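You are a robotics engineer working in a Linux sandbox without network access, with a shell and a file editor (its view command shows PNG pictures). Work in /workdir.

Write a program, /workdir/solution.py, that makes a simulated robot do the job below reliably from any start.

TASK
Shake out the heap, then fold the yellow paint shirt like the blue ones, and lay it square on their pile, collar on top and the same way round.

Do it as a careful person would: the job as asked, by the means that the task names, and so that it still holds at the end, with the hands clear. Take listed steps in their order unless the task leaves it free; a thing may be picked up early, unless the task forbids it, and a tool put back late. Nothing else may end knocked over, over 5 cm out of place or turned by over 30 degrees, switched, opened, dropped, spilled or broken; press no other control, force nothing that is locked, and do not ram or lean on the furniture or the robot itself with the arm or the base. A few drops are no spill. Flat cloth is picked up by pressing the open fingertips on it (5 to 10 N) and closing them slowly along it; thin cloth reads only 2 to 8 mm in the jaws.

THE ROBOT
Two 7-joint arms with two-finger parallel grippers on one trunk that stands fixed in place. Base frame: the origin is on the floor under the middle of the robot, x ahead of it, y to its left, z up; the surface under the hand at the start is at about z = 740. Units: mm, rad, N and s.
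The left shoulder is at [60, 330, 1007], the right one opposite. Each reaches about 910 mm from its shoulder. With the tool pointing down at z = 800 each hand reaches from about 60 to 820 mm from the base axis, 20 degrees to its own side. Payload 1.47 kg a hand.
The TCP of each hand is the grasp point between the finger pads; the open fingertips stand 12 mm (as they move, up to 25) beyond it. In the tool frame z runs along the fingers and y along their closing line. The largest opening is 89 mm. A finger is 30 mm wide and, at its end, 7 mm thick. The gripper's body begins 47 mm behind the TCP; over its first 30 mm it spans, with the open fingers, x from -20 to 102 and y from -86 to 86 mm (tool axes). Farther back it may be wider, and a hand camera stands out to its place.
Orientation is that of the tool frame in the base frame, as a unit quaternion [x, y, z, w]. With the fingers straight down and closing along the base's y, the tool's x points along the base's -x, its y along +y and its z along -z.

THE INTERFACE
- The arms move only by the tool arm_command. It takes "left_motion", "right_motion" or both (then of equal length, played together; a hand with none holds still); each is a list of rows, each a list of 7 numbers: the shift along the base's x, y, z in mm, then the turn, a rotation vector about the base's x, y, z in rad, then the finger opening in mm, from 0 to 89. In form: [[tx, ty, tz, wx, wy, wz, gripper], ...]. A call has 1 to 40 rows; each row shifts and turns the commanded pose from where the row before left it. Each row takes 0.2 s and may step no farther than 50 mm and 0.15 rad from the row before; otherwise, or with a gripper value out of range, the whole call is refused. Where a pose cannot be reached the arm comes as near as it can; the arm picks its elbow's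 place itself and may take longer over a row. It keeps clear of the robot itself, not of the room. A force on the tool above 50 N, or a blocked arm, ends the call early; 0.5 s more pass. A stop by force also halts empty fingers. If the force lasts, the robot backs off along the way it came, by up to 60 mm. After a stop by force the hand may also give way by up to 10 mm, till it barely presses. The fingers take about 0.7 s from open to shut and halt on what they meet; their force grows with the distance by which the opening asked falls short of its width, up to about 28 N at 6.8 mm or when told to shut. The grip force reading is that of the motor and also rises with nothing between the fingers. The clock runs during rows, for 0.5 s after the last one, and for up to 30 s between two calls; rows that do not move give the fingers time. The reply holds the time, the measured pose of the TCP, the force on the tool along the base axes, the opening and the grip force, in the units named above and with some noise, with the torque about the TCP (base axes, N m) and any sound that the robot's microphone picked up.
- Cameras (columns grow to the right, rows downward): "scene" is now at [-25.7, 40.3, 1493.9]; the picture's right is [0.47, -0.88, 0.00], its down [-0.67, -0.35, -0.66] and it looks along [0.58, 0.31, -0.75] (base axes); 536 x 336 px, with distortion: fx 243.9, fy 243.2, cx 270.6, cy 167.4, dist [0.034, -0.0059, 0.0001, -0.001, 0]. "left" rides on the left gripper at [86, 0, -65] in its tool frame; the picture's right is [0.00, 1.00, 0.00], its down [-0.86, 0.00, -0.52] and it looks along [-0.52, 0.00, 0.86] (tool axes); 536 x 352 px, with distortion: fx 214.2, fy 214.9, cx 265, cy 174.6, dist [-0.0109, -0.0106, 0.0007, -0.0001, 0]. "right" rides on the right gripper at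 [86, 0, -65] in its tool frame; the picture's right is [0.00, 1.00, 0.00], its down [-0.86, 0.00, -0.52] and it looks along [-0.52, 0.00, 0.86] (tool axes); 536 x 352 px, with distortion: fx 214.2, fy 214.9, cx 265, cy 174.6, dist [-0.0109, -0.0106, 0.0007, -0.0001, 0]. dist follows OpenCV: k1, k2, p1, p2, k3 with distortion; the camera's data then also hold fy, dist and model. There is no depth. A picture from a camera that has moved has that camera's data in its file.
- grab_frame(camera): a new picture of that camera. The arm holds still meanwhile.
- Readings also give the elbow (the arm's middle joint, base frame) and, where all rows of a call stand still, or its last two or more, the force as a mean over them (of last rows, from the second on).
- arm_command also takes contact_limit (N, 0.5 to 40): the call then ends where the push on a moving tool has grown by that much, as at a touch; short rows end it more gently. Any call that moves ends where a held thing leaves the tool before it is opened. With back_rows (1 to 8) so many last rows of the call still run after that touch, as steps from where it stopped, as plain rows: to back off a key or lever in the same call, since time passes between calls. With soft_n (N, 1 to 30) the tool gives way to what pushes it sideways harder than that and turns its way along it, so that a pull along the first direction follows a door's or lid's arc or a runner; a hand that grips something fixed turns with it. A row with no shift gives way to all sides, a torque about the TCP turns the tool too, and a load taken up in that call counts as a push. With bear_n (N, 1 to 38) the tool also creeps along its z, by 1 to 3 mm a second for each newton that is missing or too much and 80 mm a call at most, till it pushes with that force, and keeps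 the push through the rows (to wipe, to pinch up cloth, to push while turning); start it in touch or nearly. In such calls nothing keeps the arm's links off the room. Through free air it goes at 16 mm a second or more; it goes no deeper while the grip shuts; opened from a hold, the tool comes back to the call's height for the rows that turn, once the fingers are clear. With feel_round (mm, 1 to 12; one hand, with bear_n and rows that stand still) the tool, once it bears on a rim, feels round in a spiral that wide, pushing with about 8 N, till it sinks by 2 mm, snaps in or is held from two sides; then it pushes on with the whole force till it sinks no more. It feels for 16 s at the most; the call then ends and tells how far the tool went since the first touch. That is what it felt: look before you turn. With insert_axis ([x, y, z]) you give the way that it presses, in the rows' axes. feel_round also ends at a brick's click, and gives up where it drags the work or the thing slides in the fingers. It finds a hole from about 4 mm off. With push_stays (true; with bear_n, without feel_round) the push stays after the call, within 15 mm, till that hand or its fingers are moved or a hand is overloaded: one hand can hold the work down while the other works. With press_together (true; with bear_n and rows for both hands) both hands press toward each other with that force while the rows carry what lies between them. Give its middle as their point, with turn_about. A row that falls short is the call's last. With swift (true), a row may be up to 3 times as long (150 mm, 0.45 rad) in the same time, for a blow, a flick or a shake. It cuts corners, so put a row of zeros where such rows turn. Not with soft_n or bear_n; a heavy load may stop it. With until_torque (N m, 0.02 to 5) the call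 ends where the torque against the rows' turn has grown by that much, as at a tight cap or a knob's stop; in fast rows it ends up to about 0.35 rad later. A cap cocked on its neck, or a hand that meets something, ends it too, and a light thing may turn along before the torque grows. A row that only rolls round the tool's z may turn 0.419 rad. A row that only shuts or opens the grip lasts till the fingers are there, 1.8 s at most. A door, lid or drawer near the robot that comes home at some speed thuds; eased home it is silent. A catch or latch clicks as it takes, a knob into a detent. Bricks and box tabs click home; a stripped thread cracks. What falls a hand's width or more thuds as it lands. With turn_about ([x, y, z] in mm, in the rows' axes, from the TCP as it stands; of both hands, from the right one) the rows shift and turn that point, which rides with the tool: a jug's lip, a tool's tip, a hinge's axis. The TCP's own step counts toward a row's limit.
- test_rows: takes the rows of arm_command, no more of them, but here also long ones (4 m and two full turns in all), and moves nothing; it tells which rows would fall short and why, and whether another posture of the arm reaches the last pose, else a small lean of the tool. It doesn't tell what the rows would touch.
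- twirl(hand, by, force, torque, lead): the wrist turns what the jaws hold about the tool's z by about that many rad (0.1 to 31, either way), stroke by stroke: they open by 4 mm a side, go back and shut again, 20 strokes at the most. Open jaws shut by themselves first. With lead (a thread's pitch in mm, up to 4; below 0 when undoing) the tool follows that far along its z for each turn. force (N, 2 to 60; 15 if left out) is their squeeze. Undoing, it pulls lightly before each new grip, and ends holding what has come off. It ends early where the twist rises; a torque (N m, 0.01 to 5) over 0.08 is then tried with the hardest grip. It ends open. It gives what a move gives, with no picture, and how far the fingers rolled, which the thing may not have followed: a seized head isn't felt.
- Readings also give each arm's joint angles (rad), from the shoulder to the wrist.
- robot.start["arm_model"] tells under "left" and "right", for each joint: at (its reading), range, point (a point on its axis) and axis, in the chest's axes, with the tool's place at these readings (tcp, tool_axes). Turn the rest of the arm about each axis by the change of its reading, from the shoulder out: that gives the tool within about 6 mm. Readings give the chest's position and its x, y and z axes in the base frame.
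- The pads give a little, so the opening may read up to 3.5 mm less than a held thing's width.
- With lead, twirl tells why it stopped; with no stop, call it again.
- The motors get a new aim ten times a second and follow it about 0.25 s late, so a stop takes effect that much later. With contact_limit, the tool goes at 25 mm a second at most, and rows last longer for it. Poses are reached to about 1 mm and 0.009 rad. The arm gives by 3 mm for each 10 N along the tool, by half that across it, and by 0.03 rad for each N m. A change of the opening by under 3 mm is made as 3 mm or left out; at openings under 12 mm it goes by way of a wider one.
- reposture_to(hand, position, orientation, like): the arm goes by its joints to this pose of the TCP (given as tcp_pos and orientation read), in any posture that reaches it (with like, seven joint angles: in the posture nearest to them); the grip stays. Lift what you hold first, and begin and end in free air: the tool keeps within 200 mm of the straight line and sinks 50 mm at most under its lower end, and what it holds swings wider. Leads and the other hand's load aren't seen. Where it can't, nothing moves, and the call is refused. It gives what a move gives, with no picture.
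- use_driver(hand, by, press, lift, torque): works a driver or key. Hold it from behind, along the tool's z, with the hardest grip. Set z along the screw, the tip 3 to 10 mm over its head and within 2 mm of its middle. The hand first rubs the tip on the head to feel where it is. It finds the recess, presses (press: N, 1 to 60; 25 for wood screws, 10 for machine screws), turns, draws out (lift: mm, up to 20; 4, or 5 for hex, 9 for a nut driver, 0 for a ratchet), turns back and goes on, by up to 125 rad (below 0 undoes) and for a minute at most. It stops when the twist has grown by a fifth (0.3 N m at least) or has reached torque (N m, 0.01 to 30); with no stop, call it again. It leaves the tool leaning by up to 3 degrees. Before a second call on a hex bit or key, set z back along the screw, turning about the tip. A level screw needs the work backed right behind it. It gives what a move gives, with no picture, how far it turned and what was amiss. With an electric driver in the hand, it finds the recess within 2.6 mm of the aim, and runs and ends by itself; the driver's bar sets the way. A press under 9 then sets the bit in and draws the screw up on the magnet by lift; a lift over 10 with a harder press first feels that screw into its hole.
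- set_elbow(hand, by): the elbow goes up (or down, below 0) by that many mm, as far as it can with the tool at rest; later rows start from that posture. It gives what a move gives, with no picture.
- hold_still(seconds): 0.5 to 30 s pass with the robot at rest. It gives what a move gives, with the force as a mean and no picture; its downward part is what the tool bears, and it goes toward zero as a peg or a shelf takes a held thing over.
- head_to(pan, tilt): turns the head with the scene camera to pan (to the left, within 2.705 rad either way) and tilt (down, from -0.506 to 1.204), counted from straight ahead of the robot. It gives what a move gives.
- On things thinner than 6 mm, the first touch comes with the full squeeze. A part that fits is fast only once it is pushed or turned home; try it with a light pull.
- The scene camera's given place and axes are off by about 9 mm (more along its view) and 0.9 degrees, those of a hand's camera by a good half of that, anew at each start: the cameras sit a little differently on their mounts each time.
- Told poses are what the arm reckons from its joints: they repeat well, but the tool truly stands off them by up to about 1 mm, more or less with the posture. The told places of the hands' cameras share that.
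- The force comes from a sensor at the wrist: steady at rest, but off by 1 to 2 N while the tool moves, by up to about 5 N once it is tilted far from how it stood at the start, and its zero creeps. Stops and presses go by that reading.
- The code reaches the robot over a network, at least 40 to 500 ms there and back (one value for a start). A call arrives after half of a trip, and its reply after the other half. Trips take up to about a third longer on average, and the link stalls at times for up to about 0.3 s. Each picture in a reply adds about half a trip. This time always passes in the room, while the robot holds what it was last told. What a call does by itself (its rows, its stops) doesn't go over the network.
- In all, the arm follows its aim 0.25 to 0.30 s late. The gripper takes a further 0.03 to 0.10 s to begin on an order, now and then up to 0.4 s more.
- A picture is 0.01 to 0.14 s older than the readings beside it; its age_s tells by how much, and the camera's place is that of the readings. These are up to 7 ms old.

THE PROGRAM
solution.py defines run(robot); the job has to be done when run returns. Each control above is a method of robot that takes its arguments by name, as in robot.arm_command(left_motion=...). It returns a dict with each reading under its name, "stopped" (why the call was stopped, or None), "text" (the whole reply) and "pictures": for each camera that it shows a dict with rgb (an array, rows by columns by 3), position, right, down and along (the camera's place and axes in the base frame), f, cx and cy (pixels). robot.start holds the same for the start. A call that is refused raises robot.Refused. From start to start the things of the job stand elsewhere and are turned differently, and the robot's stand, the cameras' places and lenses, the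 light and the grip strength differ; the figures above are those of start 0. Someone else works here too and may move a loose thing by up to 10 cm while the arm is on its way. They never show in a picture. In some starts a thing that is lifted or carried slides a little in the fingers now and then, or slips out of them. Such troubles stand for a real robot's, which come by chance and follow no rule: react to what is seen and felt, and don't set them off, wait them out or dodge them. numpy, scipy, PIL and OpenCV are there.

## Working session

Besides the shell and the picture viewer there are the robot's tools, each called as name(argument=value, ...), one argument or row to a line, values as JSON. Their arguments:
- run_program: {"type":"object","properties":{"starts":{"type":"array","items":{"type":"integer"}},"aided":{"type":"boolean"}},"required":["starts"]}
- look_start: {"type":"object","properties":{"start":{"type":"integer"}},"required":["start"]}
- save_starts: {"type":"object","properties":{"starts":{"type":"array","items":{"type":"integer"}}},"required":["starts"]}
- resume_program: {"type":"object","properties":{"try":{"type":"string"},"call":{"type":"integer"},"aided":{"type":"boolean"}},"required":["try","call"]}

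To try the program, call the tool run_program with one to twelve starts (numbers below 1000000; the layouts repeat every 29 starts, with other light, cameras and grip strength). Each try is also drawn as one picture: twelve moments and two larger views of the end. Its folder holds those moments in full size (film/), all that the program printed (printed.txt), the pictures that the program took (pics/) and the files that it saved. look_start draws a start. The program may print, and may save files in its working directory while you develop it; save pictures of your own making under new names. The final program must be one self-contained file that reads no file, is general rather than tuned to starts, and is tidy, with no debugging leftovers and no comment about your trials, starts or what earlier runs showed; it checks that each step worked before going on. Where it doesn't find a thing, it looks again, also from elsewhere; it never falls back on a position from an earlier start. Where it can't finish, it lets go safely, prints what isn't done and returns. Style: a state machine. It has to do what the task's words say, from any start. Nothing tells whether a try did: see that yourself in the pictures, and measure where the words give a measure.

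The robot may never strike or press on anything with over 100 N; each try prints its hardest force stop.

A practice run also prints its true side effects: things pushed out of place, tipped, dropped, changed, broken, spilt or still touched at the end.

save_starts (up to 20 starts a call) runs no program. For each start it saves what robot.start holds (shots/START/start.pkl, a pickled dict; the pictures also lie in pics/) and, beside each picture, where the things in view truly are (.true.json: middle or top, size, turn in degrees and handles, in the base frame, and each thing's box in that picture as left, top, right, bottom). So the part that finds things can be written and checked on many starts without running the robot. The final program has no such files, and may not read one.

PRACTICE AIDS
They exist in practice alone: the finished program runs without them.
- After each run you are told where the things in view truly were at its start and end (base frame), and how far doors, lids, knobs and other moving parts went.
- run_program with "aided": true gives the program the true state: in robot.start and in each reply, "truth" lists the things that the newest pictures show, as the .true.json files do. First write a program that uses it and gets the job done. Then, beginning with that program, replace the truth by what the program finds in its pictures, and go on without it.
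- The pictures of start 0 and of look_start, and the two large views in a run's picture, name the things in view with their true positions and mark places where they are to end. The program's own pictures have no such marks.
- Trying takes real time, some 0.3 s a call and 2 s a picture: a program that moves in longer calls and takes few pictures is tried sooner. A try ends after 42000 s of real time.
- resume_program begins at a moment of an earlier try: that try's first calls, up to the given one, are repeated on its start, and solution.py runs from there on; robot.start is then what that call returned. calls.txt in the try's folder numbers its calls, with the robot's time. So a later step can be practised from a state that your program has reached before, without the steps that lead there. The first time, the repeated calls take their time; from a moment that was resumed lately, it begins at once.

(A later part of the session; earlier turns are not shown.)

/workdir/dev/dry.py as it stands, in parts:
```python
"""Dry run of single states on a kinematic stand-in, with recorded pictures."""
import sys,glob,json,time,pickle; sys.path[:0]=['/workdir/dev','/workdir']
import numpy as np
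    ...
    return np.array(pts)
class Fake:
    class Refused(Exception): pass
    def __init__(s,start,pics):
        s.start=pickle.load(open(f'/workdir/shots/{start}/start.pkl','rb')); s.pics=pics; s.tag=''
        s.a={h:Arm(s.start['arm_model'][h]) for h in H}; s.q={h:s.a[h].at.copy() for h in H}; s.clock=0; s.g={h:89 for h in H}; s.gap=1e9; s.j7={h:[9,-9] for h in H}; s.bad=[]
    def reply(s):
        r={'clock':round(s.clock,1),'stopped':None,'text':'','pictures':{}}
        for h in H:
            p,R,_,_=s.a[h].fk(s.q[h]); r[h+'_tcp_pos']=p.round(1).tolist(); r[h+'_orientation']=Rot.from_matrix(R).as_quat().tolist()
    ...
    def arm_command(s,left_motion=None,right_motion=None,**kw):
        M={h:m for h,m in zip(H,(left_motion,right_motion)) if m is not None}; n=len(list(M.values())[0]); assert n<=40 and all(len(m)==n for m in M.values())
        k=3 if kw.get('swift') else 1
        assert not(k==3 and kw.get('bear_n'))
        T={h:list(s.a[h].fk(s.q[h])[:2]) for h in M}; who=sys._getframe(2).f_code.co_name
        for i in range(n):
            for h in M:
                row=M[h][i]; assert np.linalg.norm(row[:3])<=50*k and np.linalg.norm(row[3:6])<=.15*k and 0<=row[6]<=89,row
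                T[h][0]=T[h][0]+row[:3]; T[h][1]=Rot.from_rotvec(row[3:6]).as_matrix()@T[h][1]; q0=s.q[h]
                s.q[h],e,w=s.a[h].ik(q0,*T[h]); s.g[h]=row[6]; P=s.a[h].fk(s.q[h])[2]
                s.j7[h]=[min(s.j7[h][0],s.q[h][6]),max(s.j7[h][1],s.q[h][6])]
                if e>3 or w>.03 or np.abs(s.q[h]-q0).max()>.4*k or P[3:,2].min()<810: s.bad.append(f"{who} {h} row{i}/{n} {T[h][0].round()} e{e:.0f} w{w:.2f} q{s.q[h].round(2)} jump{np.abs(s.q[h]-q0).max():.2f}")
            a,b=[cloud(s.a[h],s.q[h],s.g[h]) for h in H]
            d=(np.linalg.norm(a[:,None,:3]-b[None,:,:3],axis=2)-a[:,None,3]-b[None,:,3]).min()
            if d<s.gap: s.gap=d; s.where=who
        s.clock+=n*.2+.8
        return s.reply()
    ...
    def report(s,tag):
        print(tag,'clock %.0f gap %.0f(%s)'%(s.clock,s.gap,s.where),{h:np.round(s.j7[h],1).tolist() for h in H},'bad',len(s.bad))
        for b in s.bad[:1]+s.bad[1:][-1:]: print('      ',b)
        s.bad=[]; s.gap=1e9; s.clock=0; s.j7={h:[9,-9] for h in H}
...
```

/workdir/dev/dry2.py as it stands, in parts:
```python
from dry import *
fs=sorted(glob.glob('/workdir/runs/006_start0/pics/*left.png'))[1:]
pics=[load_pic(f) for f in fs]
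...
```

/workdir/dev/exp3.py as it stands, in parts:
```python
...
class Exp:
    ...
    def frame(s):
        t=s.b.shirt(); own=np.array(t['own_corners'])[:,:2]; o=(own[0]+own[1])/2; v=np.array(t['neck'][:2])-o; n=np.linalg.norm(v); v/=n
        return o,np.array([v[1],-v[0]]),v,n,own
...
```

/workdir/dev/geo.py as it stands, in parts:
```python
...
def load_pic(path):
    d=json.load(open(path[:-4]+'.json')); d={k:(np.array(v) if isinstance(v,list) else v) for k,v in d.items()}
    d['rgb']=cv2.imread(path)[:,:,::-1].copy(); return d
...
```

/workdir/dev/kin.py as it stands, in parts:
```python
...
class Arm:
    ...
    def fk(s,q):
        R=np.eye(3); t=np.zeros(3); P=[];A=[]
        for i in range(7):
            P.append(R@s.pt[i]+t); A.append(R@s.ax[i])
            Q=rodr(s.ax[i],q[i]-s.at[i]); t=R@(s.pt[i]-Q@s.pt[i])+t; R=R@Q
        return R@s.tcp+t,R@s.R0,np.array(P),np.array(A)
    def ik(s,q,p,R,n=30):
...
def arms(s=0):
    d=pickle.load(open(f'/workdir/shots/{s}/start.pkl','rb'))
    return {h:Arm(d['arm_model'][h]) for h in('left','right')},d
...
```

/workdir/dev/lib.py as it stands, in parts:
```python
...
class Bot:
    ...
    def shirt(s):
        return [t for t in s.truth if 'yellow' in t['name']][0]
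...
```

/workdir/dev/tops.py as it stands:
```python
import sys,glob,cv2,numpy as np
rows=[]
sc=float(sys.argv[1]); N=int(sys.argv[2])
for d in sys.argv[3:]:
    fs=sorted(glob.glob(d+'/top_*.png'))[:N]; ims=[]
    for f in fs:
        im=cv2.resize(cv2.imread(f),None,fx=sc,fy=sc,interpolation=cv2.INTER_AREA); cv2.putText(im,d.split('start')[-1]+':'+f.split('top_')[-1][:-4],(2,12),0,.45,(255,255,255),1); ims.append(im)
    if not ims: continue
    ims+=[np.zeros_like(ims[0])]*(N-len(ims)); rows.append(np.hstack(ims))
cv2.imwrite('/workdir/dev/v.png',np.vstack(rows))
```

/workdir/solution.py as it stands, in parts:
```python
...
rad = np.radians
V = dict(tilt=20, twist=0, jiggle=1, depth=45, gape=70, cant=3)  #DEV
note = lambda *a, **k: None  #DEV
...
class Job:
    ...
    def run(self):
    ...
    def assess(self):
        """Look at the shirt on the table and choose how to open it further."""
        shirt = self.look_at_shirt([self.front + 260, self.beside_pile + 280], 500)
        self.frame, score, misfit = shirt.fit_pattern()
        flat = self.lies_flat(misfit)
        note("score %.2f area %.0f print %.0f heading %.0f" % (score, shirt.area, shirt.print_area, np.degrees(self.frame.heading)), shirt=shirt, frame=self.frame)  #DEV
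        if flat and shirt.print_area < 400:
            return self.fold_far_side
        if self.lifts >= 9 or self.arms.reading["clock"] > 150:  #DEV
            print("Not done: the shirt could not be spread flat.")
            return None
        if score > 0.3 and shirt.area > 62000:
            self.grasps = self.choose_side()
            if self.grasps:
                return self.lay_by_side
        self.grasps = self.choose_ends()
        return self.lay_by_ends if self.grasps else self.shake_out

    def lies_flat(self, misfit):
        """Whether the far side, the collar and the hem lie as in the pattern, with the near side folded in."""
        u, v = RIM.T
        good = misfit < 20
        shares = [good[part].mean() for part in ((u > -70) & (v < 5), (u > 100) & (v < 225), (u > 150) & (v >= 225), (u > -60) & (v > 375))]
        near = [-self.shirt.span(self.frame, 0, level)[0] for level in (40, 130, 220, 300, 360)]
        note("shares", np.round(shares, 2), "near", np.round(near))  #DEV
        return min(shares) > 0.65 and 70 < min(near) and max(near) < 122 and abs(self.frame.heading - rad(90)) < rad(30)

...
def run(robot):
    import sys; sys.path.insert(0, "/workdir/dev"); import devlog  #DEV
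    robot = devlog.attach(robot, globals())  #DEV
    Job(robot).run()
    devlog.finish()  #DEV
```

```bash
cd /workdir && for s in 7 17 0; do echo == $s; grep -E "^ +l " runs/006_start$s/printed.txt | sed 's/.* q //' | awk 'NR%9==1' | head -12; grep -E "^ +r " runs/006_start$s/printed.txt | sed 's/.* q //' | awk 'NR%20==1' | head -4; done; python3 - <<'EOF'
import pickle,numpy as np
for s in range(29):
    d=pickle.load(open(f'/workdir/shots/{s}/start.pkl','rb'))
    print(s,np.round(d['left_tcp_pos']),np.round(d['left_joint angles'],1),np.round(d['right_tcp_pos']),np.round(d['right_joint angles'],1))
print(np.round(d['arm_model']['left']['range'],2).tolist())
EOF
```

```text
== 7
[-0.45, -0.45, -0.03, 1.96, 0.13, 1.36, -0.49]
[-0.72, 0.52, -0.08, 1.88, 0.05, 0.74, -0.65]
[-0.17, -0.3, -0.23, 1.5, 0.06, 1.66, -0.4]
[-0.06, -0.31, -0.3, 1.5, 0.01, 1.66, -0.36]
[0.32, -0.36, -0.55, 1.49, -0.12, 1.68, -0.27]
[0.28, -0.35, -0.52, 1.49, -0.11, 1.68, -0.27]
[0.82, 0.04, -0.02, 1.85, -0.0, 1.26, -0.24]
[0.92, 0.81, 0.26, 1.31, -0.21, 0.95, -0.78]
[0.76, 0.84, 0.52, 1.18, -0.33, 1.12, -0.63]
== 17
[-0.4, -0.45, -0.07, 1.96, 0.11, 1.36, -0.48]
[-0.7, 0.53, -0.11, 1.87, 0.09, 0.74, -0.68]
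[-0.42, -0.85, 0.26, 2.79, 0.26, 1.12, 0.8]
[-0.38, -0.46, 0.45, 3.08, 0.65, 0.55, 1.51]
[-0.32, -0.93, 0.17, 2.78, 0.11, 1.08, 1.13]
[-0.34, -0.83, 0.14, 2.74, 0.17, 1.14, 1.11]
[0.78, 0.03, 0.02, 1.85, 0.0, 1.26, -0.24]
[0.8, 1.2, 0.51, 0.95, 0.05, 0.86, -1.36]
[0.63, 0.85, 0.59, 1.31, -0.16, 0.96, -0.72]
== 0
[-0.49, -0.34, 0.11, 1.87, 0.16, 1.33, -0.41]
[-0.86, 0.53, 0.23, 1.89, -0.17, 0.74, -0.36]
[-0.81, 0.16, 0.32, 1.46, -0.05, 1.53, -0.21]
[-0.65, 0.14, 0.44, 1.06, -0.09, 1.64, -0.11]
[-0.72, -0.22, 0.28, 1.43, 0.19, 1.62, -0.4]
[-0.44, 0.45, -0.15, 2.05, 0.1, 0.65, -0.92]
[0.74, 0.03, 0.06, 1.85, -0.0, 1.26, -0.24]
[0.77, 0.45, 0.33, 1.07, -0.15, 1.54, -0.74]
[0.6, 0.03, 0.21, 1.85, -0.01, 1.25, -0.24]
0 [ 386.  478. 1111.] [-1.1 -0.5  0.5  2.   0.2  1.6  2.5] [ 461.   42. 1020.] [ 0.6  0.2  0.1  1.6 -0.   1.3 -2.4]
1 [ 358.  554. 1033.] [-0.9 -0.4  0.2  2.2  0.1  1.3  2.4] [ 388.   55. 1092.] [ 0.8  0.1  0.1  1.6 -0.   1.5 -2.3]
2 [ 288.  432. 1041.] [-1.  -0.9  0.4  2.5  0.3  1.5  2.4] [ 390.   32. 1051.] [ 0.7  0.   0.1  1.8 -0.   1.3 -2.3]
3 [ 385.  511. 1017.] [-0.7 -0.4  0.1  2.3  0.1  1.2  2.6] [ 387.   62. 1096.] [ 0.8  0.1  0.1  1.5 -0.   1.5 -2.3]
4 [ 370.  523. 1094.] [-0.8 -0.4  0.2  2.1  0.1  1.5  2.5] [5.260e+02 1.000e+00 1.014e+03] [ 0.3  0.4  0.4  1.5 -0.1  1.3 -2.4]
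5 [ 387.  486. 1070.] [-0.6 -0.4  0.2  2.1  0.1  1.4  2.6] [ 387.   58. 1060.] [ 0.8  0.1  0.1  1.7 -0.   1.4 -2.3]
6 [ 369.  460. 1112.] [-0.7 -0.5  0.3  2.1  0.1  1.6  2.6] [ 521.   29. 1017.] [ 0.4  0.4  0.3  1.4 -0.1  1.4 -2.4]
7 [ 386.  512. 1110.] [-1.1 -0.4  0.4  2.   0.2  1.5  2.5] [ 456.   83. 1005.] [ 0.7  0.3  0.1  1.5 -0.   1.3 -2.3]
8 [ 370.  385. 1093.] [-0.9 -0.7  0.5  2.2  0.3  1.6  2.6] [ 385.   75. 1088.] [ 0.8  0.1  0.1  1.5 -0.   1.5 -2.2]
9 [ 338.  416. 1112.] [-1.  -0.7  0.4  2.2  0.3  1.6  2.5] [ 387.   58. 1112.] [ 0.8  0.1  0.1  1.5 -0.   1.5 -2.3]
10 [ 412.  490. 1024.] [-1.3 -0.4  0.8  2.2  0.3  1.3  2.4] [ 390.   41. 1096.] [ 0.8  0.1  0.1  1.6 -0.   1.5 -2.3]
11 [ 306.  384. 1003.] [-0.7 -0.9  0.3  2.6  0.3  1.4  2.6] [ 388.   54. 1083.] [ 0.8  0.1  0.1  1.6 -0.   1.4 -2.3]
12 [ 429.  506. 1040.] [-0.5 -0.2  0.   2.1  0.   1.3  2.7] [ 456.   78. 1046.] [ 0.7  0.3  0.1  1.4 -0.   1.4 -2.3]
13 [ 375.  396. 1090.] [-0.8 -0.6  0.4  2.2  0.2  1.5  2.7] [ 463.   19. 1084.] [ 0.6  0.2  0.2  1.5 -0.   1.5 -2.4]
14 [ 382.  533. 1071.] [-0.9 -0.3  0.3  2.1  0.1  1.4  2.5] [ 388.   50. 1106.] [ 0.8  0.1  0.1  1.5 -0.   1.5 -2.3]
15 [ 417.  487. 1039.] [-1.2 -0.4  0.7  2.1  0.2  1.3  2.5] [ 388.   49. 1106.] [ 0.8  0.1  0.1  1.5 -0.   1.5 -2.3]
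16 [ 380.  472. 1076.] [-0.8 -0.5  0.3  2.1  0.1  1.4  2.6] [ 463.   12. 1109.] [ 0.5  0.2  0.2  1.4 -0.   1.6 -2.4]
17 [ 396.  457. 1060.] [-1.  -0.5  0.5  2.2  0.2  1.4  2.5] [ 387.   60. 1087.] [ 0.8  0.1  0.1  1.6 -0.   1.5 -2.3]
18 [ 401.  500. 1068.] [-0.6 -0.3  0.1  2.1  0.   1.4  2.7] [ 463.   15. 1040.] [ 0.6  0.2  0.2  1.6 -0.   1.3 -2.4]
19 [ 417.  486. 1040.] [-1.3 -0.4  0.8  2.1  0.3  1.4  2.5] [ 391.   26. 1074.] [ 0.7  0.   0.1  1.7 -0.   1.4 -2.3]
20 [ 426.  474. 1080.] [-1.4 -0.5  0.8  2.   0.3  1.5  2.5] [ 390.   37. 1085.] [ 0.8  0.1  0.1  1.6 -0.   1.4 -2.3]
21 [ 399.  502. 1107.] [-1.2 -0.4  0.6  2.   0.2  1.5  2.5] [ 463.   12. 1049.] [ 0.5  0.2  0.2  1.6 -0.   1.4 -2.4]
22 [ 320.  394. 1013.] [-0.7 -0.8  0.3  2.5  0.2  1.4  2.6] [ 391.   29. 1098.] [ 0.8  0.   0.1  1.6 -0.   1.5 -2.3]
23 [ 376.  518. 1112.] [-1.1 -0.4  0.4  2.   0.2  1.5  2.4] [ 390.   34. 1079.] [ 0.8  0.   0.1  1.7 -0.   1.4 -2.3]
24 [ 373.  408. 1098.] [-0.9 -0.6  0.4  2.1  0.2  1.5  2.6] [ 462.   29. 1014.] [ 0.6  0.2  0.1  1.6 -0.   1.3 -2.4]
25 [ 417.  495. 1093.] [-0.9 -0.3  0.4  2.   0.1  1.5  2.6] [ 387.   56. 1057.] [ 0.8  0.1  0.1  1.7 -0.   1.4 -2.3]
26 [ 414.  488. 1102.] [-0.9 -0.3  0.4  2.   0.1  1.5  2.6] [ 388.   55. 1077.] [ 0.8  0.1  0.1  1.6 -0.   1.4 -2.3]
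27 [ 345.  524. 1112.] [-1.  -0.5  0.3  2.   0.1  1.5  2.4] [ 459.   60. 1036.] [ 0.7  0.3  0.1  1.5 -0.   1.4 -2.4]
28 [ 383.  486. 1107.] [-1.  -0.4  0.4  2.   0.2  1.5  2.5] [ 384.   75. 1111.] [ 0.8  0.2  0.1  1.4 -0.   1.6 -2.2]
[[-3.05, 3.05], [-2.02, 2.06], [-3.05, 3.05], [-0.05, 3.16], [-3.05, 3.05], [-1.66, 3.11], [-3.05, 3.05]]
```

```bash
cd /workdir && python3 - <<'EOF'
import re
s=open('dev/dry.py').read()
s=s.replace("s.q[h],e,w=s.a[h].ik(q0,*T[h]);","s.q[h],e,w=s.a[h].ik(relax(s.a[h],q0,h),*T[h]);")
s=s.replace("class Fake:","""def relax(a,q,h):
    t,Q,P,A=a.fk(q); J=np.vstack([np.cross(A,t-P).T/300,A.T]); n=np.linalg.svd(J)[2][-1]
    want=np.zeros(7); want[2]=(0 if h=='left' else 0.25)-q[2]; want[4]=-0.5*q[4]
    return q+np.clip(0.4*(n@want),-.08,.08)*n
class Fake:""",1)
s=s.replace("""            d=(np.linalg.norm(a[:,None,:3]-b[None,:,:3],axis=2)-a[:,None,3]-b[None,:,3]).min()
            if d<s.gap: s.gap=d; s.where=who""","""            D=(np.linalg.norm(a[:,None,:3]-b[None,:,:3],axis=2)-a[:,None,3]-b[None,:,3]); d=D.min()
            if d<s.gap: ij=np.unravel_index(D.argmin(),D.shape); s.gap=d; s.where=f'{who}:{i}/{n}:L{ij[0]}R{ij[1]}'; s.at=[s.a[h].fk(s.q[h])[0].round() for h in H]""")
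s=s.replace("'bad',len(s.bad))","s.at if s.gap<40 else '','bad',len(s.bad))")
open('dev/dry.py','w').write(s)
EOF
python3 dev/dry.py 006 0 1 3 7 9 13 17 24 2>&1 | cut -c1-240 | awk '{ if ($0 ~ /^ /) print; else { g=$6+0; if (g<40 || $NF>0) print } }' | head -40
```

```text
0:5 lay_by_side clock 20 gap 19(hold_up:0/7:L19R16) {'left': [-0.6, 1.2], 'right': [-0.7, 0.7]} [array([557., 279., 881.]), array([293., 219., 881.])] bad 0
0:6 lay_by_side clock 20 gap 9(hold_up:0/7:L19R16) {'left': [-0.3, 1.2], 'right': [-0.7, 0.0]} [array([648., 377., 881.]), array([390., 265., 881.])] bad 0
3:7 lay_by_side clock 20 gap 31(hold_up:0/7:L19R16) {'left': [-0.3, 1.2], 'right': [-0.7, 0.0]} [array([720., 367., 881.]), array([499., 243., 882.])] bad 0
3:8 lay_by_side clock 20 gap 20(hold_up:0/7:L19R16) {'left': [-0.3, 1.2], 'right': [-0.7, 0.1]} [array([714., 373., 881.]), array([476., 248., 882.])] bad 0
9:3 lay_by_side clock 20 gap 18(hold_up:0/7:L20R16) {'left': [-0.1, 1.6], 'right': [-0.8, 0.7]} [array([789., 321., 885.]), array([594., 128., 882.])] bad 0
9:6 lay_by_side clock 19 gap -8(hold_up:0/7:L20R16) {'left': [-0.1, 1.5], 'right': [-0.8, -0.2]} [array([792., 301., 885.]), array([520., 145., 881.])] bad 0
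13:9 lay_by_side clock 20 gap 30(hold_up:0/7:L19R16) {'left': [-0.4, 1.2], 'right': [-0.7, 0.8]} [array([549., 275., 881.]), array([287., 202., 881.])] bad 0
```

```bash
cd /workdir && cat > dev/variants.py <<'EOF'
T={0:dict(tilt=20),1:dict(tilt=10),3:dict(tilt=20,twist=40),4:dict(tilt=20,twist=-40),6:dict(tilt=0),7:dict(tilt=10),9:dict(tilt=20,jiggle=2),
   11:dict(tilt=20),13:dict(tilt=10,twist=40),14:dict(tilt=20),17:dict(tilt=10,twist=-40),24:dict(tilt=30)}
E=[dict(depth=45,gape=70,cant=3),dict(depth=35,gape=60,cant=0),dict(depth=55,gape=85,cant=5)]
def choose(s,V,robot):
    if s in T: V.update(T[s]); V.update(E[list(T).index(s)%3])
EOF
python3 - <<'EOF'
s=open('solution.py').read()
s=s.replace('''        if flat and shirt.print_area < 400:
            return self.fold_far_side
        if self.lifts >= 9 or self.arms.reading["clock"] > 150:  #DEV''','''        flat = flat or (self.lifts >= 4 and score > 0.5 and self.shares > 0.5 and abs(self.frame.heading - rad(90)) < rad(30))  #DEV
        if flat and shirt.print_area < 400:
            return self.fold_far_side
        if self.lifts >= 9 or self.arms.reading["clock"] > 130:  #DEV''')
s=s.replace('''        note("shares", np.round(shares, 2), "near", np.round(near))  #DEV
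''','''        note("shares", np.round(shares, 2), "near", np.round(near)); self.shares = min(shares)  #DEV
''')
open('solution.py','w').write(s)
EOF
cd /tmp && rm -rf t && mkdir t && cd t && python3 - <<'EOF'
import sys; sys.path[:0]=['/workdir/dev','/workdir']
from dry import *
fs=sorted(glob.glob('/workdir/runs/006_start0/pics/*left.png'))[1:]
pics=[load_pic(f) for f in fs]
class F2(Fake):
    k=0
    def grab_frame(s,camera):
        if camera=='scene': return {'pictures':{camera:s.start['pictures'][camera]}}
        s.k+=1; return {'pictures':{camera:pics[min(s.k-1,9)]}}
F=F2(0,pics); S.run(F); F.report('all')
EOF
grep '##' detail.txt | head -50
```

```text
survey shake_out lay_by_ends lay_by_ends lay_by_ends lay_by_side lay_by_side fold_far_side fold_in_half stack check
all clock 143 gap 9(move:0/7:L19R16) {'left': [-1.0, 2.2], 'right': [-2.1, 0.7]} [array([648., 377., 881.]), array([390., 265., 881.])] bad 0
##  survey
##  front 248.0 pile [400.98382568  39.54766083] -7.765167236328137 151.46643426734028
##  shake_out
##  assess
##  shares [0.   0.   0.58 0.89] near [ -0.  -0.  -0. 187. 186.]
## <1> score 0.24 area 50200 print 1332 heading 163
##  lay_by_ends
##  span 530.010048447303
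##  assess
##  shares [0.05 0.83 0.17 0.53] near [-97. -49. -12.  19.  25.]
## <2> score 0.21 area 49128 print 1976 heading 242
##  lay_by_ends
##  span 530.0301577967222
##  assess
##  shares [0.   0.   0.54 1.  ] near [ -0.  -0.  -0. 215. 188.]
## <3> score 0.25 area 52960 print 852 heading 165
##  lay_by_ends
##  span 530.0291286530409
##  assess
##  shares [0.   0.78 1.   1.  ] near [-109.  -22.   58.  125.  175.]
## <4> score 0.44 area 82112 print 0 heading 32
##  lay_by_side
##  span 349.8720469650018
##  assess
##  shares [0.   0.   0.96 1.  ] near [124. 137. 154. 187. 197.]
## <5> score 0.45 area 102008 print 6452 heading 64
##  lay_by_side
##  span 349.8720405724724
##  assess
##  shares [1. 1. 1. 1.] near [145. 152. 158. 183. 188.]
## <6> score 0.79 area 135588 print 0 heading 75
##  fold_far_side
##  fold_in_half
## <7> strip 208 x 423 [[-104.0, 99.0], [-104.0, 105.0], [-101.0, 106.0], [-114.0, 111.0], [-118.0, 114.0]]
##  stack
## <8> parcel 185 x 425 pile [397.18994141  39.84342575] -7.495857238769529
##  over pile
##  check
## <9> stacked 233 x 185 off [-333.  -41.] turn -12
```

run_program(
  starts=[0,1,3,4,6,7,9,11,13,14,17,24],
  aided=true,
)

```text
start 0: the program ran to its end; ended at 163 s after 58 calls; force stops 0; side effects: none; picture: runs/007_start0/film.png
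truly, at the start (base frame, mm): yellow paint shirt middle [528.0, 429.0, 772.0], its own corners (two of the hem, then the upper outer ends) [[449.0, 425.0, 741.0], [521.0, 433.0, 741.0], [577.0, 331.0, 741.0], [473.0, 506.0, 741.0]], the middle of its top edge [612.0, 407.0, 745.0], 20% lying open; folded paint shirt middle [397.0, 31.0, 771.0], turned -97.0 degrees; folded paint shirt middle [407.0, 28.0, 750.0], turned -99.0 degrees; shirt basket middle [741.0, 3.0, 782.0], turned -178.0 degrees
truly, at the end (base frame, mm): yellow paint shirt middle [328.0, 122.0, 776.0], its own corners (two of the hem, then the upper outer ends) [[317.0, 86.0, 833.0], [365.0, -15.0, 788.0], [339.0, 198.0, 759.0], [256.0, 165.0, 765.0]], the middle of its top edge [255.0, 269.0, 742.0], 29% lying open; folded paint shirt middle [397.0, 31.0, 771.0], turned -97.0 degrees; folded paint shirt middle [407.0, 28.0, 750.0], turned -99.0 degrees
survey shake_out lay_by_ends lay_by_side lay_by_ends lay_by_side fold_far_side fold_in_half stack check

start 1: the program ran to its end; ended at 147 s after 50 calls; force stops 0; side effects: none; picture: runs/007_start1/film.png
truly, at the start (base frame, mm): yellow paint shirt middle [472.0, 361.0, 772.0], its own corners (two of the hem, then the upper outer ends) [[551.0, 366.0, 741.0], [479.0, 357.0, 741.0], [422.0, 459.0, 741.0], [527.0, 284.0, 741.0]], the middle of its top edge [388.0, 383.0, 745.0], 20% lying open; folded paint shirt middle [361.0, 66.0, 771.0], turned -78.0 degrees; thick pin middle [364.0, 785.0, 774.0], turned 90.0 degrees; thick pin middle [325.0, 786.0, 774.0], turned 90.0 degrees; thin pin middle [286.0, 785.0, 774.0], turned 90.0 degrees; folded paint shirt middle [371.0, 78.0, 750.0],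 turned -80.0 degrees; thin pin middle [365.0, 826.0, 774.0], turned 90.0 degrees; thin pin middle [405.0, 826.0, 774.0], turned 90.0 degrees; thick pin middle [285.0, 826.0, 774.0], turned 90.0 degrees; pin block middle [345.0, 805.0, 753.0], turned -90.0 degrees; guide peg middle [324.0, 825.0, 765.0], turned 90.0 degrees; clamp knob middle [485.0, 805.0, 749.0], turned 90.0 degrees
truly, at the end (base frame, mm): yellow paint shirt middle [336.0, 42.0, 808.0], its own corners (two of the hem, then the upper outer ends) [[377.0, 76.0, 793.0], [471.0, 59.0, 811.0], [321.0, 37.0, 837.0], [368.0, 13.0, 806.0]], the middle of its top edge [387.0, 4.0, 825.0], 21% lying open; folded paint shirt middle [361.0, 66.0, 771.0], turned -78.0 degrees; folded paint shirt middle [371.0, 78.0, 750.0], turned -80.0 degrees; shirt basket middle [690.0, -41.0, 782.0], turned 178.0 degrees
survey shake_out lay_by_ends lay_by_side lay_by_side fold_far_side fold_in_half stack check

start 3: the program ran to its end; ended at 138 s after 48 calls; force stops 0; side effects: none; picture: runs/007_start3/film.png
truly, at the start (base frame, mm): yellow paint shirt middle [572.0, 361.0, 772.0], its own corners (two of the hem, then the upper outer ends) [[651.0, 366.0, 741.0], [579.0, 357.0, 741.0], [522.0, 459.0, 741.0], [627.0, 284.0, 741.0]], the middle of its top edge [488.0, 383.0, 745.0], 20% lying open; folded paint shirt middle [474.0, 57.0, 771.0], turned -91.0 degrees; thin pin middle [386.0, 785.0, 774.0], turned 90.0 degrees; folded paint shirt middle [484.0, 59.0, 750.0], turned -94.0 degrees; thick pin middle [425.0, 786.0, 774.0], turned 90.0 degrees; thick pin middle [464.0, 785.0, 774.0], turned 90.0 degrees; thick pin middle [385.0, 826.0, 774.0], turned 90.0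 degrees; thin pin middle [465.0, 826.0, 774.0], turned 90.0 degrees; guide peg middle [424.0, 825.0, 765.0], turned 90.0 degrees; pin block middle [445.0, 805.0, 753.0], turned -90.0 degrees; thin pin middle [505.0, 826.0, 774.0], turned 90.0 degrees; clamp knob middle [585.0, 805.0, 749.0], turned 90.0 degrees
truly, at the end (base frame, mm): yellow paint shirt middle [465.0, 409.0, 750.0], its own corners (two of the hem, then the upper outer ends) [[379.0, 199.0, 744.0], [583.0, 224.0, 755.0], [621.0, 444.0, 744.0], [491.0, 506.0, 756.0]], the middle of its top edge [460.0, 549.0, 742.0], 55% lying open; folded paint shirt middle [474.0, 57.0, 771.0], turned -91.0 degrees; folded paint shirt middle [484.0, 59.0, 750.0], turned -94.0 degrees
Not done: the shirt could not be spread flat.
survey shake_out lay_by_ends lay_by_ends lay_by_side lay_by_side lay_by_side

start 4: the program ran to its end; ended at 164 s after 58 calls; force stops 0; side effects: none; picture: runs/007_start4/film.png
truly, at the start (base frame, mm): yellow paint shirt middle [472.0, 411.0, 772.0], its own corners (two of the hem, then the upper outer ends) [[551.0, 416.0, 741.0], [479.0, 407.0, 741.0], [422.0, 509.0, 741.0], [527.0, 334.0, 741.0]], the middle of its top edge [388.0, 433.0, 745.0], 20% lying open; folded paint shirt middle [370.0, 17.0, 771.0], turned -92.0 degrees; shirt basket middle [690.0, -5.0, 782.0], turned -180.0 degrees; folded paint shirt middle [380.0, 18.0, 750.0], turned -95.0 degrees; thick pin middle [364.0, 835.0, 774.0], turned 90.0 degrees; thin pin middle [286.0, 835.0, 774.0], turned 90.0 degrees; thick pin middle [325.0, 836.0, 774.0], turned 90.0 degrees
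truly, at the end (base frame, mm): yellow paint shirt middle [341.0, 23.0, 805.0], its own corners (two of the hem, then the upper outer ends) [[360.0, 17.0, 791.0], [443.0, -6.0, 792.0], [356.0, 68.0, 831.0], [328.0, -36.0, 800.0]], the middle of its top edge [440.0, 19.0, 788.0], 20% lying open; folded paint shirt middle [370.0, 17.0, 771.0], turned -92.0 degrees; folded paint shirt middle [380.0, 18.0, 750.0], turned -95.0 degrees; shirt basket middle [690.0, -5.0, 782.0], turned -180.0 degrees
survey shake_out lay_by_ends lay_by_ends lay_by_side lay_by_side fold_far_side fold_in_half stack check

start 6: the program ran to its end; ended at 136 s after 48 calls; force stops 0; side effects: none; picture: runs/007_start6/film.png
truly, at the start (base frame, mm): yellow paint shirt middle [472.0, 311.0, 772.0], its own corners (two of the hem, then the upper outer ends) [[551.0, 315.0, 741.0], [479.0, 307.0, 741.0], [423.0, 409.0, 741.0], [527.0, 234.0, 741.0]], the middle of its top edge [388.0, 333.0, 745.0], 20% lying open; folded paint shirt middle [351.0, -77.0, 771.0], turned -84.0 degrees; folded paint shirt middle [362.0, -68.0, 750.0], turned -86.0 degrees; shirt basket middle [690.0, -105.0, 782.0], turned 180.0 degrees; thick pin middle [364.0, 735.0, 774.0], turned 90.0 degrees; thin pin middle [286.0, 735.0, 774.0], turned 90.0 degrees; thick pin middle [325.0, 736.0, 774.0], turned 90.0 degrees; thin pin middle [365.0, 776.0, 774.0], turned 90.0 degrees
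truly, at the end (base frame, mm): yellow paint shirt middle [368.0, 316.0, 746.0], its own corners (two of the hem, then the upper outer ends) [[363.0, 592.0, 746.0], [473.0, 323.0, 751.0], [244.0, 78.0, 763.0], [577.0, 395.0, 744.0]], the middle of its top edge [439.0, 173.0, 742.0], 61% lying open; folded paint shirt middle [351.0, -77.0, 771.0], turned -84.0 degrees; folded paint shirt middle [362.0, -68.0, 750.0], turned -86.0 degrees; shirt basket middle [690.0, -105.0, 782.0], turned 180.0 degrees
Not done: the shirt could not be spread flat.
survey shake_out lay_by_ends lay_by_ends lay_by_ends lay_by_ends lay_by_ends

start 7: the program ran to its end; ended at 149 s after 48 calls; force stops 0; side effects: none; picture: runs/007_start7/film.png
truly, at the start (base frame, mm): yellow paint shirt middle [478.0, 429.0, 772.0], its own corners (two of the hem, then the upper outer ends) [[399.0, 425.0, 741.0], [471.0, 433.0, 741.0], [527.0, 331.0, 741.0], [423.0, 506.0, 741.0]], the middle of its top edge [562.0, 407.0, 745.0], 20% lying open; folded paint shirt middle [361.0, 88.0, 771.0], turned -92.0 degrees; folded paint shirt middle [371.0, 89.0, 750.0], turned -95.0 degrees; shirt basket middle [695.0, 27.0, 782.0], turned 179.0 degrees
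truly, at the end (base frame, mm): yellow paint shirt middle [383.0, 455.0, 751.0], its own corners (two of the hem, then the upper outer ends) [[512.0, 258.0, 741.0], [582.0, 570.0, 741.0], [349.0, 707.0, 750.0], [260.0, 240.0, 742.0]], the middle of its top edge [302.0, 486.0, 742.0], 65% lying open; folded paint shirt middle [361.0, 88.0, 771.0], turned -92.0 degrees; folded paint shirt middle [371.0, 89.0, 750.0], turned -95.0 degrees
Not done: the shirt could not be spread flat.
survey shake_out lay_by_ends lay_by_ends lay_by_ends lay_by_ends lay_by_ends

start 9: the program ran to its end; ended at 139 s after 50 calls; force stops 0; side effects: none; picture: runs/007_start9/film.png
truly, at the start (base frame, mm): yellow paint shirt middle [622.0, 361.0, 772.0], its own corners (two of the hem, then the upper outer ends) [[701.0, 365.0, 741.0], [629.0, 357.0, 741.0], [573.0, 459.0, 741.0], [677.0, 284.0, 741.0]], the middle of its top edge [538.0, 383.0, 745.0], 20% lying open; folded paint shirt middle [513.0, -38.0, 771.0], turned -98.0 degrees; folded paint shirt middle [523.0, -41.0, 750.0], turned -101.0 degrees
truly, at the end (base frame, mm): yellow paint shirt middle [450.0, 42.0, 777.0], its own corners (two of the hem, then the upper outer ends) [[445.0, -50.0, 826.0], [469.0, -79.0, 810.0], [469.0, 128.0, 752.0], [369.0, 82.0, 761.0]], the middle of its top edge [383.0, 190.0, 743.0], 32% lying open; folded paint shirt middle [513.0, -38.0, 771.0], turned -98.0 degrees; folded paint shirt middle [523.0, -41.0, 750.0], turned -101.0 degrees
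survey shake_out lay_by_ends lay_by_side lay_by_side fold_far_side fold_in_half stack check

start 11: the program ran to its end; ended at 170 s after 62 calls; force stops 0; side effects: none; picture: runs/007_start11/film.png
truly, at the start (base frame, mm): yellow paint shirt middle [578.0, 379.0, 772.0], its own corners (two of the hem, then the upper outer ends) [[499.0, 375.0, 741.0], [571.0, 383.0, 741.0], [627.0, 281.0, 741.0], [523.0, 456.0, 741.0]], the middle of its top edge [662.0, 357.0, 745.0], 20% lying open; folded paint shirt middle [449.0, 5.0, 771.0], turned -84.0 degrees; folded paint shirt middle [461.0, 14.0, 750.0], turned -87.0 degrees
truly, at the end (base frame, mm): yellow paint shirt middle [453.0, 455.0, 756.0], its own corners (two of the hem, then the upper outer ends) [[492.0, 541.0, 746.0], [416.0, 562.0, 770.0], [519.0, 468.0, 752.0], [416.0, 462.0, 761.0]], the middle of its top edge [451.0, 566.0, 742.0], 24% lying open; folded paint shirt middle [449.0, 5.0, 771.0], turned -84.0 degrees; folded paint shirt middle [461.0, 14.0, 750.0], turned -87.0 degrees
Not done: the shirt could not be spread flat.
survey shake_out lay_by_ends lay_by_side lay_by_side lay_by_side lay_by_side fold_far_side fold_in_half stack recover

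start 13: the program ran to its end; ended at 146 s after 48 calls; force stops 0; side effects: none; picture: runs/007_start13/film.png
truly, at the start (base frame, mm): yellow paint shirt middle [522.0, 411.0, 772.0], its own corners (two of the hem, then the upper outer ends) [[601.0, 416.0, 741.0], [529.0, 407.0, 741.0], [472.0, 509.0, 741.0], [577.0, 334.0, 741.0]], the middle of its top edge [438.0, 433.0, 745.0], 20% lying open; folded paint shirt middle [418.0, 31.0, 771.0], turned -99.0 degrees; folded paint shirt middle [428.0, 27.0, 750.0], turned -101.0 degrees; shirt basket middle [740.0, -5.0, 782.0], turned -180.0 degrees
truly, at the end (base frame, mm): yellow paint shirt middle [409.0, 424.0, 748.0], its own corners (two of the hem, then the upper outer ends) [[327.0, 210.0, 756.0], [531.0, 250.0, 742.0], [534.0, 585.0, 743.0], [530.0, 403.0, 742.0]], the middle of its top edge [380.0, 618.0, 742.0], 56% lying open; folded paint shirt middle [418.0, 31.0, 771.0], turned -99.0 degrees; folded paint shirt middle [428.0, 27.0, 750.0], turned -101.0 degrees
Not done: the shirt could not be spread flat.
survey shake_out lay_by_ends lay_by_side lay_by_side lay_by_side lay_by_ends

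start 14: the program ran to its end; ended at 135 s after 44 calls; force stops 0; side effects: none; picture: runs/007_start14/film.png
truly, at the start (base frame, mm): yellow paint shirt middle [522.0, 411.0, 772.0], its own corners (two of the hem, then the upper outer ends) [[601.0, 415.0, 741.0], [529.0, 407.0, 741.0], [473.0, 509.0, 741.0], [577.0, 334.0, 741.0]], the middle of its top edge [438.0, 433.0, 745.0], 20% lying open; folded paint shirt middle [425.0, 120.0, 771.0], turned -92.0 degrees; folded paint shirt middle [435.0, 121.0, 750.0], turned -95.0 degrees; thin pin middle [336.0, 835.0, 774.0], turned 90.0 degrees; thick pin middle [375.0, 836.0, 774.0], turned 90.0 degrees; thick pin middle [414.0, 835.0, 774.0], turned 90.0 degrees; thin pin middle [415.0, 876.0, 774.0], turned 90.0 degrees; thin pin middle [455.0, 876.0, 774.0], turned 90.0 degrees; thick pin middle [335.0, 876.0, 774.0], turned 90.0 degrees
truly, at the end (base frame, mm): yellow paint shirt middle [437.0, 500.0, 746.0], its own corners (two of the hem, then the upper outer ends) [[557.0, 314.0, 742.0], [642.0, 603.0, 741.0], [401.0, 749.0, 756.0], [309.0, 279.0, 756.0]], the middle of its top edge [427.0, 502.0, 746.0], 70% lying open; folded paint shirt middle [425.0, 120.0, 771.0], turned -92.0 degrees; folded paint shirt middle [435.0, 121.0, 750.0], turned -95.0 degrees
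Not done: the shirt could not be spread flat.
survey shake_out lay_by_ends lay_by_ends lay_by_ends lay_by_ends recover lay_by_ends

start 17: the program ran to its end; ended at 128 s after 50 calls; force stops 0; side effects: none; picture: runs/007_start17/film.png
truly, at the start (base frame, mm): yellow paint shirt middle [478.0, 429.0, 772.0], its own corners (two of the hem, then the upper outer ends) [[399.0, 425.0, 741.0], [471.0, 433.0, 741.0], [527.0, 331.0, 741.0], [423.0, 506.0, 741.0]], the middle of its top edge [562.0, 407.0, 745.0], 20% lying open; folded paint shirt middle [360.0, 92.0, 771.0], turned -81.0 degrees; folded paint shirt middle [371.0, 103.0, 750.0], turned -84.0 degrees; shirt basket middle [686.0, 6.0, 782.0], turned -180.0 degrees
truly, at the end (base frame, mm): yellow paint shirt middle [341.0, 77.0, 808.0], its own corners (two of the hem, then the upper outer ends) [[369.0, 118.0, 799.0], [475.0, 93.0, 791.0], [300.0, 112.0, 827.0], [363.0, 32.0, 796.0]], the middle of its top edge [392.0, 55.0, 817.0], 20% lying open; folded paint shirt middle [360.0, 92.0, 771.0], turned -81.0 degrees; folded paint shirt middle [371.0, 103.0, 750.0], turned -84.0 degrees; shirt basket middle [686.0, 6.0, 782.0], turned -180.0 degrees
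survey shake_out lay_by_ends lay_by_side lay_by_side fold_far_side fold_in_half stack check

start 24: the program ran to its end; ended at 141 s after 48 calls; force stops 0; side effects: none; picture: runs/007_start24/film.png
truly, at the start (base frame, mm): yellow paint shirt middle [478.0, 329.0, 772.0], its own corners (two of the hem, then the upper outer ends) [[399.0, 325.0, 741.0], [471.0, 333.0, 741.0], [527.0, 231.0, 741.0], [423.0, 406.0, 741.0]], the middle of its top edge [562.0, 307.0, 745.0], 20% lying open; folded paint shirt middle [355.0, -112.0, 771.0], turned -88.0 degrees; folded paint shirt middle [365.0, -107.0, 750.0], turned -91.0 degrees; shirt basket middle [698.0, -69.0, 782.0], turned 179.0 degrees
truly, at the end (base frame, mm): yellow paint shirt middle [361.0, 242.0, 749.0], its own corners (two of the hem, then the upper outer ends) [[486.0, 77.0, 741.0], [571.0, 362.0, 742.0], [357.0, 471.0, 753.0], [254.0, 36.0, 754.0]], the middle of its top edge [348.0, 236.0, 746.0], 66% lying open; folded paint shirt middle [355.0, -112.0, 771.0], turned -88.0 degrees; folded paint shirt middle [365.0, -107.0, 750.0], turned -91.0 degrees; shirt basket middle [698.0, -69.0, 782.0], turned 179.0 degrees
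Not done: the shirt could not be spread flat.
survey shake_out lay_by_ends lay_by_ends lay_by_ends lay_by_ends lay_by_ends
```

```bash
cd /workdir && python3 dev/tops.py 0.45 9 runs/007_start{0,1,3,4,6,7,9,11,13,14,17,24}
```

```text
(no output)
```

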